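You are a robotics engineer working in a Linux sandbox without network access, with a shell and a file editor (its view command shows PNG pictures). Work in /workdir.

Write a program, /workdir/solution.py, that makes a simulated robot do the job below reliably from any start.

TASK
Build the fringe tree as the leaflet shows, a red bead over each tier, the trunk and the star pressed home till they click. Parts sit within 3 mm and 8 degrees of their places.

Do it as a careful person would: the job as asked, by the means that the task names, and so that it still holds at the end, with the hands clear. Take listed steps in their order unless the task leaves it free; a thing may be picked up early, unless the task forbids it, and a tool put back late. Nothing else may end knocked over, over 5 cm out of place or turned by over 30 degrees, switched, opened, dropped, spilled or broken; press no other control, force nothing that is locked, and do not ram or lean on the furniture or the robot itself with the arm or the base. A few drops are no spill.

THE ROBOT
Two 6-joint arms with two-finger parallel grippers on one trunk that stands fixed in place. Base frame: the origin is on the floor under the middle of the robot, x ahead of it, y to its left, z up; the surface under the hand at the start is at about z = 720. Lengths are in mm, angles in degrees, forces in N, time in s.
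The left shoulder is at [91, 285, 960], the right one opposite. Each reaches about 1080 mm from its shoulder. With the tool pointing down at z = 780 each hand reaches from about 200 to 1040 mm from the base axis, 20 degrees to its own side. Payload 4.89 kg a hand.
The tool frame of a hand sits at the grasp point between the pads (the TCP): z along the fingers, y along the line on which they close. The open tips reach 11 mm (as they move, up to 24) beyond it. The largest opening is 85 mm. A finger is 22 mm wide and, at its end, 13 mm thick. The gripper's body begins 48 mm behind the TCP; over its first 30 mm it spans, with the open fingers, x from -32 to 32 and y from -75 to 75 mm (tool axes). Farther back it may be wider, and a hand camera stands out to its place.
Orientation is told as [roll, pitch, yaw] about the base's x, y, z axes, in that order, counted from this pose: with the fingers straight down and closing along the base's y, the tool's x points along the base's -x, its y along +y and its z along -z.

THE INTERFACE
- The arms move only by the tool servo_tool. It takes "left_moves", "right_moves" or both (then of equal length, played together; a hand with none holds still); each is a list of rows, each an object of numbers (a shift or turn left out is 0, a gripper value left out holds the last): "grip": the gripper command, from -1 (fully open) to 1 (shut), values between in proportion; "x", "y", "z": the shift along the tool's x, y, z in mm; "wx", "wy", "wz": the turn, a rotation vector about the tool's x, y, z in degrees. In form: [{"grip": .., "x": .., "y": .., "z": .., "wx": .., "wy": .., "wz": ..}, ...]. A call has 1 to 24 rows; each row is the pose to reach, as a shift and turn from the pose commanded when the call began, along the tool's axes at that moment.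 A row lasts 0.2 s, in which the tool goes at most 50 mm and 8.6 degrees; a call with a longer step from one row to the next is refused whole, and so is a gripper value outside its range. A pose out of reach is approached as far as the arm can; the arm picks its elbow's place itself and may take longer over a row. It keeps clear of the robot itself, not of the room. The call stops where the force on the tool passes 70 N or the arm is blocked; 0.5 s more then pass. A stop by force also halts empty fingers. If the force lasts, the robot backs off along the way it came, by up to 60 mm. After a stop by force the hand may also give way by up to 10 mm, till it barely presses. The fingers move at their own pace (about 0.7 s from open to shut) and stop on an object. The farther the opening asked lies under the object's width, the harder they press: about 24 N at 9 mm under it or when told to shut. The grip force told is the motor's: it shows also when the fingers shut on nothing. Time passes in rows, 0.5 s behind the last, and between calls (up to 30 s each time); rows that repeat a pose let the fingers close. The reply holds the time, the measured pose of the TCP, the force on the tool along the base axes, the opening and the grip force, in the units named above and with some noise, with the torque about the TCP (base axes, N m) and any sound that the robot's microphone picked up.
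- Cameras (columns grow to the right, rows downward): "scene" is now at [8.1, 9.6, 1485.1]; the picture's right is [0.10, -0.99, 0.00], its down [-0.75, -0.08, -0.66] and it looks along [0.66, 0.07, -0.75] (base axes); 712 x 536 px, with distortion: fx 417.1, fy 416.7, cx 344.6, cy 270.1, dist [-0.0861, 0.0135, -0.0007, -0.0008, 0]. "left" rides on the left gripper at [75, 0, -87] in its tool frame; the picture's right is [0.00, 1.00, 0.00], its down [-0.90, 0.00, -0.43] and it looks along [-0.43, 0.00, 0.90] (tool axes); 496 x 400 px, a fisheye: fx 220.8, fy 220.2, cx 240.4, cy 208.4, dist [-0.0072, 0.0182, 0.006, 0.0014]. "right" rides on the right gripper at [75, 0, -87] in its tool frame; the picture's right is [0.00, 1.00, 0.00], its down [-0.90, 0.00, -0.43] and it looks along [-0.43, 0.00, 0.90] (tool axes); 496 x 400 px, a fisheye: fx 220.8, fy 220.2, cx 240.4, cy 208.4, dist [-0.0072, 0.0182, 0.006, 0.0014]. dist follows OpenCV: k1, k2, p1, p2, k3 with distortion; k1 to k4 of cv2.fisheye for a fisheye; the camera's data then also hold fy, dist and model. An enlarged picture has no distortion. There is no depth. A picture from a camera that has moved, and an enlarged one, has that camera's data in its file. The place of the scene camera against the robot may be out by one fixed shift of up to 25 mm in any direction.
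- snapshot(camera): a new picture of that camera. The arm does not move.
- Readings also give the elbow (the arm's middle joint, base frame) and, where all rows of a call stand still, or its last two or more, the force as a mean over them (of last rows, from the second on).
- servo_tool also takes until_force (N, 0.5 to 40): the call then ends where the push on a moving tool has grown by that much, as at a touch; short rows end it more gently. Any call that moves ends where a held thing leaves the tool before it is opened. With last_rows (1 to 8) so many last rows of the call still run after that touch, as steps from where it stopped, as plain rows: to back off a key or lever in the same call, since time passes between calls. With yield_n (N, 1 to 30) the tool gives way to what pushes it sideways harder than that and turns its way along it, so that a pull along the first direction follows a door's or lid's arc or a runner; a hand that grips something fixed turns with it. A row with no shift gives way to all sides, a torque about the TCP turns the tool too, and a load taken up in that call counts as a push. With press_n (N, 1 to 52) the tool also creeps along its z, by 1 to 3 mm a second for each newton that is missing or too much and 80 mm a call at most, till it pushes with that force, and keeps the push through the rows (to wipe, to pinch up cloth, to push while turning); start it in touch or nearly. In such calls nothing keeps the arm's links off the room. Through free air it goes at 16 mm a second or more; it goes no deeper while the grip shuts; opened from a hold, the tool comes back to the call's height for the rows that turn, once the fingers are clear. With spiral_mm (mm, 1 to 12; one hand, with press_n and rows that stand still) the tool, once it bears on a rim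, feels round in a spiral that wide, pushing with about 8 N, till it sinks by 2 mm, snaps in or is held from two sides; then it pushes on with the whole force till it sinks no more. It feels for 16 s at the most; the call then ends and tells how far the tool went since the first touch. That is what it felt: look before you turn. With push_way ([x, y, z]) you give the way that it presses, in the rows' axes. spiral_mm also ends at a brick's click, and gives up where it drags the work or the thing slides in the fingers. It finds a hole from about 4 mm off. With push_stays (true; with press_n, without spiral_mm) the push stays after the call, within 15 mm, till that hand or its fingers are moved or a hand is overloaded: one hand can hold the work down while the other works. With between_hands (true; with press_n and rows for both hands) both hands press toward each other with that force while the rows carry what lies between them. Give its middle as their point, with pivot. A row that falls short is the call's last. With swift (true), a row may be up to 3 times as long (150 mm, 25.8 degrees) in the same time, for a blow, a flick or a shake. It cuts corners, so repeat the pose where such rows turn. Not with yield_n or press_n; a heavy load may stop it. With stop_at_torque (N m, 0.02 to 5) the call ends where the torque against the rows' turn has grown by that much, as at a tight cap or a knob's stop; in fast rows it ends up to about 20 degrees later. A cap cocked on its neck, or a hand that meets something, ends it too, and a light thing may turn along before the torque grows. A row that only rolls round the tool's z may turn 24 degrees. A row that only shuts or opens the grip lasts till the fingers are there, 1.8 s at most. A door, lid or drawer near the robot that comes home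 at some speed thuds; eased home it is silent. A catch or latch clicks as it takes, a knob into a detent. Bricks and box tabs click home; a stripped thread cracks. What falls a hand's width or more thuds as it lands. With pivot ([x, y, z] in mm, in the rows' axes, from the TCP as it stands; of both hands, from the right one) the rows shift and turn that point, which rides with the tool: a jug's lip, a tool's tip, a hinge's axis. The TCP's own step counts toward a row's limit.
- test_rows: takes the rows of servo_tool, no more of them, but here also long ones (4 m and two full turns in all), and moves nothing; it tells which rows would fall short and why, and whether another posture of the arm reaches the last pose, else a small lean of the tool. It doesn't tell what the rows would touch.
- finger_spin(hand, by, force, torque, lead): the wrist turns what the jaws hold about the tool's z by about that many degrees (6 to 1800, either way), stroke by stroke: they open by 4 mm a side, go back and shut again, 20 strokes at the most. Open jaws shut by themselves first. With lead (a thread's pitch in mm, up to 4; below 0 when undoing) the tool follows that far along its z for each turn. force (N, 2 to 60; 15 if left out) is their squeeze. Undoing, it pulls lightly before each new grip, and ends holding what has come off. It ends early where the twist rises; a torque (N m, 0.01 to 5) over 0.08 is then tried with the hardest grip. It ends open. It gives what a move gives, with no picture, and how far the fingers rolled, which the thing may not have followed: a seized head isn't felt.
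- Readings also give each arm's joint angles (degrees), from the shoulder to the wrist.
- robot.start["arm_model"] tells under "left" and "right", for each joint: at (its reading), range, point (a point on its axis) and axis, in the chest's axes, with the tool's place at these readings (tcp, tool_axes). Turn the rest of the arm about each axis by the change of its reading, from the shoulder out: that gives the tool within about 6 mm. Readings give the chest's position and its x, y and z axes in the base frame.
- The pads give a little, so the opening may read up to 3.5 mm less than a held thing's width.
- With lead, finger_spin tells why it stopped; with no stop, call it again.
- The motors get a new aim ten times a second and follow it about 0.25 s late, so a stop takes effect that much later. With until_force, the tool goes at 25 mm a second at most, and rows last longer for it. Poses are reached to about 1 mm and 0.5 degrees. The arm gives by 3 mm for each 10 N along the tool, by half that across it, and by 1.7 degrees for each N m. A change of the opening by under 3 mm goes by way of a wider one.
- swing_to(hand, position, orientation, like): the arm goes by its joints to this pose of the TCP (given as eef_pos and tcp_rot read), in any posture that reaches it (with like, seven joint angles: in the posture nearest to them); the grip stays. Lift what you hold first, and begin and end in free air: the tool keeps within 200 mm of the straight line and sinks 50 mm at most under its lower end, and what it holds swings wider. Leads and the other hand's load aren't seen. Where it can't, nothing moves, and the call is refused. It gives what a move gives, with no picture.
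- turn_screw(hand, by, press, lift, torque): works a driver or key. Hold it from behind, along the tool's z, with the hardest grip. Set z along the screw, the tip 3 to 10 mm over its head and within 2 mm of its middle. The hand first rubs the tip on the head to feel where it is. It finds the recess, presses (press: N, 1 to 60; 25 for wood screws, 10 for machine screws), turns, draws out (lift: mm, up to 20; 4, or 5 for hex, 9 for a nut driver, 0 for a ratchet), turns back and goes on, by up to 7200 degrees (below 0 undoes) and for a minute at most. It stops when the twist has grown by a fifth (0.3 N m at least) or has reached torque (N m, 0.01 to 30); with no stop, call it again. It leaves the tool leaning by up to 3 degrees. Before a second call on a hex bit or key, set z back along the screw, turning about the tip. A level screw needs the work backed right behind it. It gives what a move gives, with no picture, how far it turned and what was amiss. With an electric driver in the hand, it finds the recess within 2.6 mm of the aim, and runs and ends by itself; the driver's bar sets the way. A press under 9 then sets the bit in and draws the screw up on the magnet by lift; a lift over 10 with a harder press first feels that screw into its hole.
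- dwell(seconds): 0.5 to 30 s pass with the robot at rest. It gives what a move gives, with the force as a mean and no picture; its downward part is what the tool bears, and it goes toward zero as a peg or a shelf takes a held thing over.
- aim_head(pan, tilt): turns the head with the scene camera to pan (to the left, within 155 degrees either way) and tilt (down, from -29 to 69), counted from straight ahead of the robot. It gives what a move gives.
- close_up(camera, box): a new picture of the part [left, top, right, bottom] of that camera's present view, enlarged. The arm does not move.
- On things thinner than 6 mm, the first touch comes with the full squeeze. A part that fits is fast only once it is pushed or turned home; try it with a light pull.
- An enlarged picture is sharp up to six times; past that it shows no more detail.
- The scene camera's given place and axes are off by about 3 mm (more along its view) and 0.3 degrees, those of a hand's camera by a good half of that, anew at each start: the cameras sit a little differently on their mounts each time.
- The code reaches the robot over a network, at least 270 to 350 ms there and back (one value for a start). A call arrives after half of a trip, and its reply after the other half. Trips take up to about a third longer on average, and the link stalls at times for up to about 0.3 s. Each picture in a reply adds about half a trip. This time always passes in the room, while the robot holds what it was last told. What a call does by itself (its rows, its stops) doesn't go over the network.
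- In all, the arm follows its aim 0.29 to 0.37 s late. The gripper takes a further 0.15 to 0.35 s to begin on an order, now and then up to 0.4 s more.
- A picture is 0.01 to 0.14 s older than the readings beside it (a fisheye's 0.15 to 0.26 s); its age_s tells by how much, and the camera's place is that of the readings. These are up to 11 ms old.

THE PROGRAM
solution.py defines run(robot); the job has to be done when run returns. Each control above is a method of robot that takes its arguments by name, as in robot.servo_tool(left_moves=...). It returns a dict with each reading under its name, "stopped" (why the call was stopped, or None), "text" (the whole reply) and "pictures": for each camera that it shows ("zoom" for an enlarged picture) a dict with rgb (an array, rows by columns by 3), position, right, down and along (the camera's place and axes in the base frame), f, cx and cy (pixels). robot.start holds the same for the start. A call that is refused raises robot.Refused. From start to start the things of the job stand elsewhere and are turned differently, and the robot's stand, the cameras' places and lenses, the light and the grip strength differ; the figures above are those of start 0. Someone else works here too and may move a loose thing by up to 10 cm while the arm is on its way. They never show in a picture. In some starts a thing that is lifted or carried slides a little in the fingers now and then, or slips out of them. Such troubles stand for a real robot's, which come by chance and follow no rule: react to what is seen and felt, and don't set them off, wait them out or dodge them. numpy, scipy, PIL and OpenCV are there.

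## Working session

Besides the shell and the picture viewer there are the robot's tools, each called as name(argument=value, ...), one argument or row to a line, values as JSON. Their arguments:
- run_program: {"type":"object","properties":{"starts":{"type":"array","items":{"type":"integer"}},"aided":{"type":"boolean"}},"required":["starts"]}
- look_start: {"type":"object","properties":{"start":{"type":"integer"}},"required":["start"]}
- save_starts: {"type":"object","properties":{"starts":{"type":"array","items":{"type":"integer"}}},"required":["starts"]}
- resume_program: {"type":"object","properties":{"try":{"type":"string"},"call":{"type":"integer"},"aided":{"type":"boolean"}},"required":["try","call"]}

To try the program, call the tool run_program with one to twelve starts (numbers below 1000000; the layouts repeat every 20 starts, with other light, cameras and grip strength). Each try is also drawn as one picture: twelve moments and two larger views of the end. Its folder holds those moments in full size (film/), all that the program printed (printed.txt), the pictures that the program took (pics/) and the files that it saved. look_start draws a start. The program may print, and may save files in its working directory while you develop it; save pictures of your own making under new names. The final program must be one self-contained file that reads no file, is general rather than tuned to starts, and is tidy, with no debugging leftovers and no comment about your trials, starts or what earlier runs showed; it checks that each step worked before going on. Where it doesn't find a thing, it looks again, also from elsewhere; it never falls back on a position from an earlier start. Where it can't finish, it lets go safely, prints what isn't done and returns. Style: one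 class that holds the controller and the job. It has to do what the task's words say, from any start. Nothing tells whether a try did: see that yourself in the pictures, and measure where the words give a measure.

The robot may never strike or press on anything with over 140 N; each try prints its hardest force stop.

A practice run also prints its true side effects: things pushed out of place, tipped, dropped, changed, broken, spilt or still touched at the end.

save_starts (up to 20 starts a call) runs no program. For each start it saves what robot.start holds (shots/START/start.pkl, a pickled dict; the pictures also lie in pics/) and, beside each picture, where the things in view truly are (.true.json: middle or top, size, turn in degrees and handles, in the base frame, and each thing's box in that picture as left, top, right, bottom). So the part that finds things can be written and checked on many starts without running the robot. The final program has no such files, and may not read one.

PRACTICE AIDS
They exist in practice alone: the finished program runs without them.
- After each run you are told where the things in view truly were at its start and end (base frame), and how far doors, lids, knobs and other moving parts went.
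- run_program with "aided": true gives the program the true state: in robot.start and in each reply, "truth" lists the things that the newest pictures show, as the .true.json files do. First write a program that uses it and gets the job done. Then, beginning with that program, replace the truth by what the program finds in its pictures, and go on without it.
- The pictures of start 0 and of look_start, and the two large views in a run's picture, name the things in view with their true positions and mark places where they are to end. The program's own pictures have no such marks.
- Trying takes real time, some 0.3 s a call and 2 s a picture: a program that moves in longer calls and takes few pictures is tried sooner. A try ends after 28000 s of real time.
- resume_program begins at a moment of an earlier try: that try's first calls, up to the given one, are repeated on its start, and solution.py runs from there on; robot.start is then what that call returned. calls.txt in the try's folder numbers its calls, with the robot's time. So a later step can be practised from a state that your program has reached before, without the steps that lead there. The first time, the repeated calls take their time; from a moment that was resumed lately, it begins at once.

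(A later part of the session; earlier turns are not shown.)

```bash
cd /workdir && sed -n 700,1020p core.py
```

```text
                                                        reach, span)
        return share

    def guesses(self, view, point, ways):
        """The few poses of a thing in line with a point whose outlines match an enlarged picture best."""
        pixel, ranked = self.project(view, point[None]), []
        for name, tilt, height, spacing in ways:
            middle, reach = PATCHES[kind(name)].height, PATCHES[kind(name)].reach
            for azimuth in range(0, 360, spacing):
                axes = turned(UP * azimuth) @ turned([0, tilt, 0])
                place = self.ground(view, pixel, self.table + height + axes[2, 2] * middle)[0] - axes[:, 2] * middle
                points, normals, colours = self.outline(view, SHAPES[name], place, axes)
                if len(points) > 15:
                    spots = self.project(view, place + points @ axes.T)
                    pixels = reach * view['f'] / np.linalg.norm(point - view['place'])
                    score = self.best_shift(view, spots, normals, colours, pixels)[1]
                    ranked.append((score, {'name': name, 'place': place, 'axes': axes}))
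        return [thing for _, thing in sorted(ranked, key=lambda entry: -entry[0])[:5]]

    def recognise(self, view, point, names):
        """Which of some things, all of one kind, is at a point and how it rests there; None if it is none of them."""
        best, wanted, reach = None, .55, PATCHES[kind(names[0])].reach
        for ways, doubt in ((STANDING, 0), (LYING, .09), (PROPPED, .16)):
            for thing in self.guesses(view, point, [way for way in ways if way[0] in names]):
                thing['propped'] = ways is PROPPED
                share = self.measure(view, thing, reach, (FOOT if thing['name'] == 'trunk' else -999, 999))
                lowest = min((points @ thing['axes'][2]).min() for points, _, _ in SHAPES[thing['name']])
                if share - doubt > wanted and thing['place'][2] + lowest > self.table - 12:
                    best, wanted = thing, share - doubt
            if wanted + doubt > .85:
                break
        return best

    def missing(self, sort):
        """The parts of a kind that are neither on the tree, nor in the hand, nor on the map."""
        if sort == 'stand':
            return ['stand'] * (self.stand is None)
        names = [name for name in ORDER[len(self.done) + bool(self.held):] if kind(name) == sort]
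        return [name for name in dict.fromkeys(names) if names.count(name) > len(self.loose(name))]

    def read_table(self, view, table):
        """Adds to the map those missing things that a picture shows; from afar, each bead counts as standing."""
        for sort, patch in PATCHES.items():
            for pixel in self.patches(view, table, sort):
                if self.missing(sort) and not self.explained(view, sort)[pixel[::-1]]:
                    point = self.ground(view, [pixel], self.table + 25)[0]
                    point += unit((point - view['place']) * [1, 1, 0]) * patch.front
                    near = self.zoom(view['camera'], point, patch.half)
                    thing = self.recognise(near, point, self.missing(sort) + ['fallen ' + sort])
                    if thing and thing['name'] == 'fallen bead':
                        middle = thing['place'] + thing['axes'][:, 2] * BEAD / 2
                        thing.update(name='bead', place=middle - UP * 10, axes=LEVEL)
                    if thing and sort == 'stand':
                        self.stand = thing['place']
                    elif thing:
                        self.things.append(thing)
        self.follow_holder()

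    def follow_holder(self):
        """Places the holder by the trunk and the star, for as long as they stand in it."""
        places = {thing['name']: thing['place'] for thing in self.things}
        if 'star' not in places or self.source and kind(self.source['name']) == 'star':
            return
        if 'trunk' in places:
            self.holder = np.linspace(places['trunk'], places['star'], 3)
        elif len(self.holder):
            self.holder = self.holder + places['star'] - self.holder[-1]

    def still_there(self, view, table, thing):
        """Whether a thing's place is taken or hidden, rather than bare."""
        points = np.vstack([(points + points.mean(axis=0)) / 2 for points, _, _ in SHAPES[thing['name']]])
        pixels = self.project(view, thing['place'] + points @ thing['axes'].T)
        return self.sample(table.astype(np.uint8), pixels[None]).mean() < .2

    def survey(self):
        """Brings the map of the table up to date, with both arms out of the way."""
        self.park()
        view = self.snapshot('scene')
        table = self.bare_table(view)
        self.things = [thing for thing in self.things if self.still_there(view, table, thing)]
        self.read_table(view, table)
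        self.map_unknown(view, table)

    def search(self, name):
        """Looks from above, with the hand cameras, for a part that the scene camera does not show."""
        for hand, (x, y) in itertools.product(HANDS, ((720, 130), (420, 400))):
            if not self.loose(name):
                self.use(hand)
                side = HANDS[hand]
                self.travel(np.array([x, side * y, self.table + 340]), leaning(180 + side * 100, 25), opening=85)
                view = self.snapshot(hand)
                self.read_table(view, self.bare_table(view))
        if not self.loose(name):
            raise RuntimeError('no %s is to be seen' % name)

    def map_unknown(self, view, table):
        """Keeps, on a grid, the distance to whatever is neither bare table nor a part of the kit.

        Such a thing is taken to be as tall as it can be without hiding table that is in view, and to stay
        where the tree has come to hide it. A second grid keeps how much bare table there is round each spot.
        """
        x, y, z = np.mgrid[0:1300:GRID[0], -1000:1000:GRID[1], 0:2 * TALLEST:GRID[2]]
        points = np.column_stack([x.ravel(), y.ravel(), self.table + (z.ravel() - GRID[2]).clip(0)])
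        pixels = self.project(view, points).reshape(len(x), -1, 2)
        masks = (table, self.covered(view, self.holder_posts() + self.posts(self.things), 18),
                 self.covered(view, self.posts([]), 18))
        bare, kit, tree = (self.sample(mask.astype(np.uint8), pixels).reshape(x.shape) > 0 for mask in masks)
        if self.unknown is not None:
            kit &= ~tree | (self.unknown > 0)
        free = (bare | kit)[..., :1]
        past_edge = (np.cumsum(free, axis=1) == 0) & (y < 0) & free.any(axis=1, keepdims=True)
        taken = ndimage.binary_opening(~free & ~past_edge & (x > 400), np.ones((4, 4, 1)))
        taken = ndimage.binary_dilation(taken, np.ones((3, 3, 1)), 2, ~bare)
        taken &= (np.cumsum(bare, axis=2) == 0) & (z <= TALLEST)
        self.unknown = ndimage.distance_transform_edt(~taken & (x <= 1150), sampling=GRID)
        self.room = ndimage.distance_transform_edt(bare[..., 0], sampling=GRID[:2])

    def loose(self, name):
        return [thing for thing in self.things if thing['name'] in (name, 'fallen ' + name)]

    def find_tree(self):
        """Checks with the scene camera that the tree stands where it did, and follows it if it was moved."""
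        points, colour, _ = SHAPES[ORDER[1]][1] if len(self.done) > 1 else SHAPES['stand'][0]
        shape = treetop(self.done) if self.done else []
        shape.append((points + UP * (COLLAR_TOP if len(self.done) > 1 else FOOT), colour, 1))
        foot, best, wanted = self.on_trunk(0), None, .5
        for reach in (8, 115):
            view = self.zoom('scene', self.on_trunk(100), 125 + reach)
            place, _, share = self.fit(view, shape, foot, LEVEL, (60, 60, .01, .01, .01, .01), reach)
            if share > wanted:
                best, wanted = place, share + .1
            if share > .65:
                break
        if best is not None and np.linalg.norm(best - foot) > 6:
            self.stand = best + UP * FOOT

    # ------------------------------------------------------------------ calibration

    def calibrate(self, hand):
        """Finds how a hand camera sits on its mount, by measuring the stand from several sides."""
        self.use(hand)
        stand = self.stand

        def stance(azimuth, lean, distance, ahead=0.):
            axes = leaning(azimuth, lean)
            return stand - axes @ (CAMERA_PLACE + distance * (CAMERA_AXES[2] - ahead * CAMERA_AXES[1])), axes

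        heading = np.degrees(self.heading(hand, stand - self.arms[hand]['base']))
        side = -HANDS[hand]
        readings = []
        for turn, lean, distance, ahead in ((50, 50, 330, .3), (50, 50, 190, 0), (110, 0, 200, .15), (190, 25, 190, 0)):
            options = [stance(heading + side * (turn + extra), lean, distance + further, ahead)
                       for further in (0, 60, 130) for extra in (0, -20, 20, 40, 60)]
            options = [pose for pose in options if self.clearance(hand, *pose) > 25]
            if options:
                self.travel(*options[0], opening=85)
                view = self.zoom(hand, stand, 70 if readings else 100)
                stand = self.sight_stand(view, stand)
                readings.append((view, stand))
        if len(readings) < 3:
            raise RuntimeError('the %s arm cannot look round the stand' % hand)
        rows, values = [np.diag([1e-3] * 3 + [1 / 3] * 3 + [1 / .25] * 3 + [1 / .003])], [np.zeros(10)]
        for view, place in readings:
            ray = place - view['place']
            weight = (np.eye(3) - .8 * np.outer(unit(ray), unit(ray))) / .15
            turning = np.radians(np.cross(view['axes'], ray)).T
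            rows.append(weight @ np.column_stack([np.eye(3), -view['axes'].T, -turning, ray]))
            values.append(weight @ (place - stand))
        rows, values = np.vstack(rows), np.concatenate(values)
        solution = np.linalg.lstsq(rows, values, rcond=None)[0]
        if np.abs(rows @ solution - values).max() > 8:
            raise RuntimeError('the views of the %s camera disagree on the stand' % hand)
        self.mount_error[hand] += solution[3:9]
        self.stand = stand + solution[:3]
        self.table = self.stand[2] - STAND_TOP

    def sight_stand(self, view, guess):
        """Measures the stand's disc in all three directions."""
        place, _, share = self.fit(view, SHAPES['stand'], guess, LEVEL, (50, 50, 40, .01, .01, .01), 45)
        if share < .6:
            raise RuntimeError('the %s camera does not find the stand' % view['camera'])
        return place

    def prepare(self):
        """Maps the table and brings all three cameras into agreement on where the stand is."""
        for hand in HANDS:
            self.hand = hand
            self.park()
        self.call('aim_head', pan=(0, 12, -12)[self.attempts % 3], tilt=49)
        self.stand, self.things, self.holder = None, [], []
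        self.survey()
        if self.stand is None:
            raise RuntimeError('no stand is to be seen')
        before = self.sight_stand(self.zoom('scene', self.stand, 100), self.stand)
        for hand in HANDS:
            self.calibrate(hand)
        self.park()
        after = self.sight_stand(self.zoom('scene', before, 100), before)
        if np.linalg.norm((after - before)[:2]) > 4:
            raise RuntimeError('the stand moved while it was measured')
        self.mount_error['scene'][:3] += self.stand - after
        self.things, self.calibrated, self.attempts = [], True, 0

    # ------------------------------------------------------------------ picking up

    @staticmethod
    def grasps(thing, steep=False):
        """A part with each grasp that it offers, as the tool's pose in the part's own axes.

        Each pose in which the part looks the same gives one. Steep grasps only serve to shift a part.
        """
        name, place, axes = thing['name'], thing['place'], thing['axes']
        width, lean, x, z = GRASPS[name]
        fallen = name.startswith('fallen')
        if not steep:
            holds = [(leaning(0, lean), [x, 0, z] + leaning(0, lean)[:, 0] * 11)]
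        elif name == 'fallen bead':
            frames = [axes.T @ leaning(azimuth, lean) for azimuth in range(0, 360, 20) for lean in (18, 50)]
            holds = [(frame, UP * BEAD / 2 + frame[:, 2] * 4) for frame in frames]
        elif fallen:
            frames = [leaning(90 - 90 * side, side * lean) for side in (1, -1) for lean in (90, 68, 112)]
            holds = [(frame, [6 - 11 * abs(frame[0, 0]), 0, z + along]) for frame in frames
                     for along in ((14, 70) if name == 'fallen trunk' else (14,))]
        else:
            holds = [(leaning(0, lean), [0, 0, z + 4]) for lean in (-18, 18) if name in ('bead', *TIERS)]
        spacing = 360 if fallen else 180 if name == 'star' else 10
        poses = [(place, axes @ turned(UP * spin)) for spin in range(0, 360, spacing)]
        poses += [(place + axes[:, 2] * BEAD, axes @ turned([180, 0, 0]))] * (name == 'fallen bead' and not steep)
        return [dict(thing, place=place, axes=axes, grasp=(tip - frame[:, 2] * fingertip(width), frame))
                for place, axes in poses for frame, tip in holds]

    @staticmethod
    def grasp_pose(thing):
        return thing['place'] + thing['axes'] @ thing['grasp'][0], thing['axes'] @ thing['grasp'][1]

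    def hover_pose(self, thing):
        """Where the hand stops to look at a part before it goes for it."""
        origin, tool = self.grasp_pose(thing)
        back, rise = (91, 90) if thing['name'] == 'trunk' else (33, 110)
        return origin - thing['axes'][:, 0] * [back, back, 0] * thing['grasp'][1][0, 2] + UP * rise, tool

    def access(self, hand, grasped, target):
        """The gap that an arm keeps on its way into a grasp, and the ease of its posture."""
        pose, hover = self.grasp_pose(grasped), self.hover_pose(grasped)
        ease = min(self.skeleton(hand, *pose)[1], self.skeleton(hand, *hover)[1])
        if ease <= 0:
            return -100, ease
        return min(self.clearance(hand, *pose, target), self.clearance(hand, *hover, target) - 15), ease

    def plan_pick(self, things, steep=False, least_gap=2):
        """Chooses one of some parts, its grasp and an arm; None if there is no way.

        It prefers a part that the growing tree would hem in, and a grasp that has not failed before.
        """
        options = []
        for thing, hand in itertools.product(things, HANDS):
            for grasped in self.grasps(thing, steep):
                gap, ease = self.access(hand, grasped, thing)
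                if gap > least_gap:
                    place, tool = self.grasp_pose(grasped)
                    across = HANDS[hand] * (self.stand[1] - place[1])
                    winding = abs(self.winding(hand, place, tool) - self.winding(hand, *self.pose(hand)))
                    score = min(gap, 28) + 15 * ease - .04 * winding - .04 * max(across, 0)
                    score += 25 * (gap > 10) * np.clip((260 - np.linalg.norm((place - self.stand)[:2])) / 100, 0, 1)
                    score -= sum(10 + 20 * (tool[:, 1] @ other[:, 1] > .7) for spot, other in self.grasps_tried
                                 if np.linalg.norm(spot - place) < 35)
                    options.append((score, thing, grasped, hand))
        return max(options, key=lambda option: option[0])[1:] if options else None

    def free_spot(self, tilt, height):
        """The held part as it could rest on bare table, away from the tree and easy to take up again."""
        name, hand, options = self.held[0], self.hand, []
        for x, y, azimuth in itertools.product(range(350, 850, 50), range(-450, 500, 50), range(0, 360, 45)):
            place, axes = np.array([x, y, self.table + height]), turned(UP * azimuth) @ turned([0, tilt, 0])
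            room = min(self.room[int(u / GRID[0]), int((v + 1000) / GRID[1])] - radius
                       for u, v, radius, _ in self.bulk(name, place, axes))
            if room > 25 and np.linalg.norm((place - self.stand)[:2]) > 200:
                thing = {'name': name, 'place': place, 'axes': axes, 'propped': False}
                gap, ease = self.access(hand, self.grasps(thing)[0], thing)
                gap = min(gap, self.clearance(hand, *self.carrying(place, axes), thing))
                if gap > 6:
                    way = np.linalg.norm(place - self.source['place'])
                    options.append((min(gap, 25) + 20 * ease + .2 * min(room, 70) - .02 * way, thing))
        if not options:
            raise RuntimeError('there is no free spot for the %s' % name)
        return max(options, key=lambda option: option[0])[1]

    def locate(self, thing, first):
        """Measures a loose part with the hand camera; returns the tool's pose that grasps it.

        A part that proves in the first look to rest otherwise than the map has it is mapped anew.
        """
        name, reach = thing['name'], 30 if first else 6
        size, centre = self.framing(name)
        anchor = thing['place'] + thing['axes'][:, 2] * PATCHES[kind(name)].height
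        view = self.zoom(self.hand, thing['place'] + thing['axes'][:, 2] * centre, size + reach)
        share = self.measure(view, thing, reach, (FOOT, 138) if name == 'trunk' else (-999, 999))
        lost = share < (.55 if first else .42)
        if first and (lost or name == 'bead' and share < .85):
            point = anchor if lost else thing['place'] + UP * centre
            seen = self.recognise(view, point, [name, kind(name), 'fallen ' + kind(name)])
            if seen and (lost or seen['name'] != name):
                self.things.append(seen)
                raise RuntimeError('the %s rests otherwise than it seemed to' % kind(name))
        if lost:
            raise RuntimeError('the %s is not where it was' % name)
        return self.grasp_pose(thing)

    @staticmethod
    def framing(name):
        """The half size of what a hand camera should take in of a part, and the height of its middle."""
        if name in TIERS:
            return TIERS[name][0] * .8, 0
        if name == 'fallen trunk':
            return 70, 70
        return {'bead': (14, 7), 'star': (32, 35), 'trunk': (35, 80)}[kind(name)]

    def set_aside(self, plan, tilt, height):
        """Takes up a part and sets it down on a free spot, with a tilt and at a height over the table."""
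        self.shifting = True
        self.pick(*plan)
```

```bash
cd /workdir && sed -n 1020,1330p core.py
```

```text
        self.pick(*plan)
        self.source = self.free_spot(tilt, height)
        self.put_back()

    def shift(self, things, steep=False):
        """Gives one of some parts more room, if any grasp gets at one."""
        plan = self.plan_pick(things, steep, least_gap=12) or self.plan_pick(things, steep=True)
        if plan:
            self.set_aside(plan, *next(way[1:3] for way in STANDING + LYING if way[0] == plan[0]['name']))
            self.survey()

    def stand_up(self, plan):
        """Stands the fallen star on its socket, so that it can be taken by its faces."""
        self.set_aside(plan, 0, 0)
        self.source.update(name='star', axes=self.source['axes'] @ turned(UP * 90))
        self.survey()

    def make_room(self):
        """Shifts the parts that the tree would hem in, before it is there."""
        things, self.things, self.done = self.things, [], ORDER[:-1]
        hemmed_in = [thing for thing in things if thing['name'] in ('bead', *TIERS)
                     and np.linalg.norm((thing['place'] - self.stand)[:2]) < 220 and not self.plan_pick([thing])]
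        self.things, self.done = things, []
        for thing in hemmed_in:
            self.shift([thing])

    def fetch(self, name):
        """Takes up a part; if the hand cannot lean to it, or has failed to three times, shifts it first."""
        self.search(name)
        plan, stuck = self.plan_pick(self.loose(name)), len(self.grasps_tried) == 3
        if stuck or not plan:
            self.shift(self.loose(name), stuck)
            plan = self.plan_pick(self.loose(name), least_gap=-HAND_MARGIN)
        if plan and plan[0]['name'] == 'fallen star' and self.attempts < 4:
            self.stand_up(plan)
            plan = self.plan_pick(self.loose(name), least_gap=-HAND_MARGIN)
        if not plan:
            raise RuntimeError('no arm can get at the %s' % name)
        self.shifting = False
        self.pick(*plan)

    def pick(self, target, thing, hand):
        name, width = thing['name'], GRASPS[thing['name']][0]
        self.grasps_tried.append(self.grasp_pose(thing))
        self.use(hand)
        self.travel(*self.hover_pose(thing), opening=width + 18)
        self.things = [other for other in self.things if other is not target]
        place, tool = self.locate(thing, first=True)
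        short = UP * 15 - thing['axes'][:, 0] * 35 if name == 'trunk' else UP * (45 if name == 'star' else 22)
        self.move(place + short, tool)
        place, tool = self.locate(thing, first=False)
        if self.move(place, tool, 20, until_force=5) and np.linalg.norm(self.pose()[0] - place) > 3:
            raise RuntimeError('the fingers met something on their way to the %s' % name)
        self.settle(place, tool, 1)
        self.set_opening(SHUT)
        if not least_width(name) < self.opening() < width + 2.5:
            raise RuntimeError('the fingers missed the %s' % name)
        origin, tool = self.pose()
        self.source = thing
        self.hold(name, thing['place'] + tool[:, 1] * ((origin - thing['place']) @ tool[:, 1]), thing['axes'])
        self.draw_out()

    def draw_out(self):
        """Lifts the held part out of its holder, and takes it out from under the tree's fringe."""
        origin, tool = self.pose()
        away = (self.load()[0] - self.stand) * [1, 1, 0]
        overlap = max(radius + 85 - np.linalg.norm([x, y] - self.stand[:2])
                      for x, y, radius, _ in self.bulk(self.held[0], *self.load()))
        if self.held[0] in ('trunk', 'star'):
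            self.move(origin + UP * (FOOT + 6 if self.held[0] == 'trunk' else 16), tool, 25)
        elif overlap > 0 and len(self.done) > 1:
            self.move(origin + UP * 4 + unit(away) * (overlap + 5), tool, 25, until_force=5)

    def put_back(self):
        """Sets the held part down at its place on the table."""
        place, axes = self.source['place'], self.source['axes']
        self.travel(*self.carrying(place + UP * 40, axes))
        self.lower(place - UP * 3, axes, 15, 4)
        self.let_go()
        self.things.append(self.source)

    def hold(self, name, place, axes):
        origin, tool = self.pose()
        self.held = (name, tool.T @ (place - origin), tool.T @ axes)

    def load(self):
        """The pose of the held part."""
        origin, tool = self.pose()
        return origin + tool @ self.held[1], tool @ self.held[2]

    def carrying(self, place, axes):
        """The tool's pose that gives the held part a pose."""
        tool = axes @ self.held[2].T
        return place - tool @ self.held[1], tool

    def inspect(self, view):
        """Measures how the part lies in the fingers."""
        name = self.held[0]
        slack = (4, .5, 1.5 if name in ('bead', *TIERS) else 3, 8 if name == 'fallen bead' else .5, 5, .01)
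        place, axes = self.load()
        fits = [self.fit(view, SHAPES[name], place + axes[:, 2] * slide, axes, slack, 7, (-999, SHOULDER))
                for slide in ((0, -10, -20, 10) if name == 'fallen trunk' else (0,))]
        place, axes, share = max(fits, key=lambda fit: fit[2])
        if share < .35:
            raise RuntimeError('the %s is not seen in the fingers' % name)
        self.hold(name, place, axes)

    # ------------------------------------------------------------------ building

    def plan_approach(self, top, seat, back):
        """The level axes in which the held part comes to the tree: at ease, clear and with little turning.

        The trunk and the star come from the side, where the scene camera sees how they are held
        and the star faces the front.
        """
        hand, options = self.hand, []
        eye = self.lenses['scene']['position']
        for azimuth in range(0, 360, 10):
            axes = turned(UP * azimuth)
            poses = [self.carrying(place, axes) for place in (top - axes[:, 0] * back, top, seat)]
            ease = min(self.skeleton(hand, *pose)[1] for pose in poses)
            if ease > 0:
                gap = min(self.clearance(hand, *poses[0]), self.clearance(hand, *poses[2], target=True) + 12)
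                score = min(gap, 20) + 20 * ease
                score -= .02 * abs(self.winding(hand, *poses[0]) - self.winding(hand, *self.pose()))
                if kind(self.held[0]) in ('trunk', 'star'):
                    arm, sight = self.skeleton(hand, *poses[1])[0][len(HAND_BODY):], unit(top - eye)
                    hidden = np.linalg.norm(np.cross(arm[:, :3] - eye, sight), axis=1).min() < 95
                    score -= 40 * abs(axes[:2, 0] @ unit(sight[:2])) + 40 * hidden
                    score -= 100 * abs(axes[0, 0]) * (self.held[0] == 'star')
                options.append((score, azimuth))
        if not options:
            raise RuntimeError('the %s arm cannot reach the tree' % hand)
        return turned(UP * max(options)[1])

    def on_trunk(self, height):
        return self.stand + UP * (height - FOOT)

    def find_tip(self):
        """Measures the top of the trunk with the hand camera."""
        view = self.zoom(self.hand, self.on_trunk(TRUNK - 15), 40)
        foot, _, share = self.fit(view, treetop(self.done, TRUNK - 75), self.on_trunk(0), LEVEL,
                                  (30, 30, .01, .01, .01, .01), 12, (TRUNK - 74, TRUNK))
        if share < .45:
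            raise RuntimeError('the top of the trunk is not where it was')
        self.stand = foot + UP * FOOT

    def side_view(self, point, half, shape, place):
        """An enlarged scene picture, shifted so that it shows a piece of the tree where that was measured."""
        view = self.zoom('scene', point, half)
        found, _, share = self.fit(view, shape, place, LEVEL, (20, 20, .1, .01, .01, .01), 6)
        if share < .3:
            raise RuntimeError('the scene camera does not see the tree')
        return dict(view, place=view['place'] + place - found)

    def lower(self, place, axes, speed, force):
        """Lowers the held part till it meets a force; returns how far short of the place it is."""
        self.move(*self.carrying(place, axes), speed, until_force=force)
        return self.load()[0][2] - place[2]

    def work_down(self, height, axes, speed, force):
        """Lowers the held part along the trunk, feeling round where it catches; tells whether it got down."""
        name, place, frame = self.held
        for angle in (None, None, 0, 180, 90, 270, 45, 225, 135, 315):
            if angle is not None:
                self.held = (name, place + self.pose()[1].T @ turned(UP * angle) @ [1.2, 0, 0], frame)
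                self.move(*self.carrying(np.r_[self.stand[:2], self.load()[0][2] + 2.5], axes), 20)
            if self.lower(self.on_trunk(height), axes, speed, force) < 3.5:
                return True
        return False

    def press(self, force, **options):
        """Presses the held part straight down."""
        way = self.pose()[1].T @ -UP
        self.play([self.pose()] * 8, press_n=force, push_way=[float(value) for value in way], **options)

    def let_go(self):
        name = self.held[0]
        self.held = None
        self.set_opening(GRASPS[name][0] + 16)
        place, tool = self.pose()
        self.move(place - tool[:, 2] * 70, speed=100)

    def push_home(self, mouth, depth, axes):
        """Leads the held part into or onto its mate and presses it till it clicks."""
        name = self.held[0]
        self.clicked = False
        if self.lower(mouth + UP * 3, axes, 25, 5) < 2.5:
            self.settle(*self.carrying(mouth + UP * 3, axes))
        if self.lower(mouth - UP * 6, axes, 8, 5) > 3 and not self.clicked:
            self.press(8, spiral_mm=4)
        if not self.clicked and self.load()[0][2] < mouth[2] - 3:
            self.lower(mouth - UP * (depth + 2), axes, 10, 7)
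            for force in (12, 20, 30):
                if not self.clicked:
                    self.press(force)
        if not self.clicked:
            self.move(*self.carrying(mouth + UP * 20, axes), 25)
            raise RuntimeError('the %s did not click home' % name)
        self.press(10)

    def plant_trunk(self):
        back = 60 if self.held[0] == 'trunk' else 120
        axes = self.plan_approach(self.stand + UP * 35, self.on_trunk(0), back)
        self.travel(*self.carrying(self.stand + UP * 35 - axes[:, 0] * back, axes))
        view = self.zoom(self.hand, self.stand, 85)
        stand, _, share = self.fit(view, SHAPES['stand'], self.stand, LEVEL, (40, 40, .01, .01, .01, .01), 25)
        if share < .4:
            raise RuntimeError('the stand is not where it was')
        self.stand = stand
        self.move(*self.carrying(stand + UP * 28, axes), 80)
        self.inspect(self.side_view(stand + UP * 88, 130, SHAPES['stand'], stand))
        self.push_home(stand, FOOT, axes)

    def thread(self):
        """Leads a tier or a bead down the trunk till it rests on the stack."""
        name = self.held[0]
        radius, skirt = (TIERS[name][0], TIERS[name][1] - HUB) if name in TIERS else (20, 0)
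        seat, overhang = stack_top(self.done), max(-GRASPS[name][3], 0)
        over, back = TRUNK + skirt + 18, 60 + radius * .75
        axes = self.plan_approach(self.on_trunk(over), self.on_trunk(seat), back)
        self.travel(*self.carrying(self.on_trunk(over) - axes[:, 0] * back, axes))
        size, centre = self.framing(name)
        self.inspect(self.zoom(self.hand, self.load()[0] + UP * centre, size + 8))
        self.find_tip()
        way = [self.pose()] + [self.carrying(self.on_trunk(height), axes) for height in (over, TRUNK + 4)]
        self.play(self.line(*way[:2], 100) + self.line(*way[1:], 60) + way[-1:])
        self.settle(*way[-1])
        seated = (self.lower(self.on_trunk(SHOULDER + 3), axes, 12, 4) < 4
                  and self.work_down(SHOULDER - 6, axes, 8, 6)
                  and self.work_down(seat + overhang + 5, axes, 25, 8)
                  and .5 < self.lower(self.on_trunk(seat - 5), axes, 7, 4) < 10 + overhang)
        if not seated:
            self.move(*self.carrying(self.on_trunk(over), axes), 25)
            raise RuntimeError('the %s did not reach its seat' % name)

    def crown(self):
        back = 85 if self.held[0] == 'star' else 130
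        axes = self.plan_approach(self.on_trunk(TRUNK + 18), self.on_trunk(SHOULDER), back)
        self.travel(*self.carrying(self.on_trunk(TRUNK + 18) - axes[:, 0] * back, axes))
        self.find_tip()
        self.move(*self.carrying(self.on_trunk(TRUNK + 18), axes), 80)
        self.inspect(self.side_view(self.on_trunk(TRUNK + 25), 60, treetop(self.done), self.on_trunk(0)))
        self.push_home(self.on_trunk(TRUNK), TRUNK - SHOULDER, axes)

    def sits(self, parts):
        """Whether the last of some parts is on its seat: the trunk and the star by their click, the rest by sight."""
        if parts[-1] in ('trunk', 'star'):
            return self.clicked
        view = self.zoom('scene', self.on_trunk(stack_top(parts)), 100)
        return self.fit(view, treetop(parts)[2:], self.on_trunk(0), LEVEL, (3, 3, 1, .01, .01, .01), 5)[2] > .42

    def tick_off(self, name):
        self.done.append(name)
        self.attempts, self.grasps_tried, self.clicked = 0, [], False

    def step_back(self):
        """Opens fingers that have shut without their part, and parks the arm."""
        if not self.held and self.state[self.hand + '_finger_force'] > 5:
            self.set_opening(self.opening() + 25)
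        self.park()

    def mount(self, name):
        """One attempt at the next part, from whatever state the last one left.

        A part that is still in the hand is offered again at once, then after a look round, and then put back.
        """
        if not (self.held and self.attempts % 3 == 1):
            self.step_back()
            self.find_tree()
            if not self.attempts and len(self.done) > 1 and not self.sits(self.done):
                raise RuntimeError('the %s is not seen on its seat' % self.done.pop())
            if self.attempts and not self.held and self.sits(self.done + [name]):
                self.tick_off(name)
                return
            self.survey()
        if self.held and (self.shifting or self.attempts % 3 == 0):
            self.put_back()
        if not self.held:
            if not self.done and self.attempts < 3:
                self.make_room()
            self.fetch(name)
        {'trunk': self.plant_trunk, 'star': self.crown}.get(name, self.thread)()
        self.tick_off(name)
        self.let_go()

    def attempt(self, step, *arguments):
        try:
            step(*arguments)
        except (RuntimeError, ValueError, self.robot.Refused) as trouble:
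            print(trouble)
            self.attempts += 1

    def build(self):
        while not self.calibrated and self.attempts < ATTEMPTS:
            self.attempt(self.prepare)
        while self.done != ORDER and self.attempts < ATTEMPTS:
            self.attempt(self.mount, ORDER[len(self.done)])
        for release in (self.put_back, self.let_go):
            if self.held:
                self.attempt(release)
        self.attempt(self.step_back)
        if self.done != ORDER:
            print('not mounted:', ', '.join(ORDER[len(self.done):]))


def run(robot):
    FringeTree(robot).build()
```

```bash
cd /workdir && cp core.py core_v6.py && cp core.py solution.py && python -c "import ast;ast.parse(open('solution.py').read())" && grep -n "truth\|open(" solution.py
```

```text
(no output)
```

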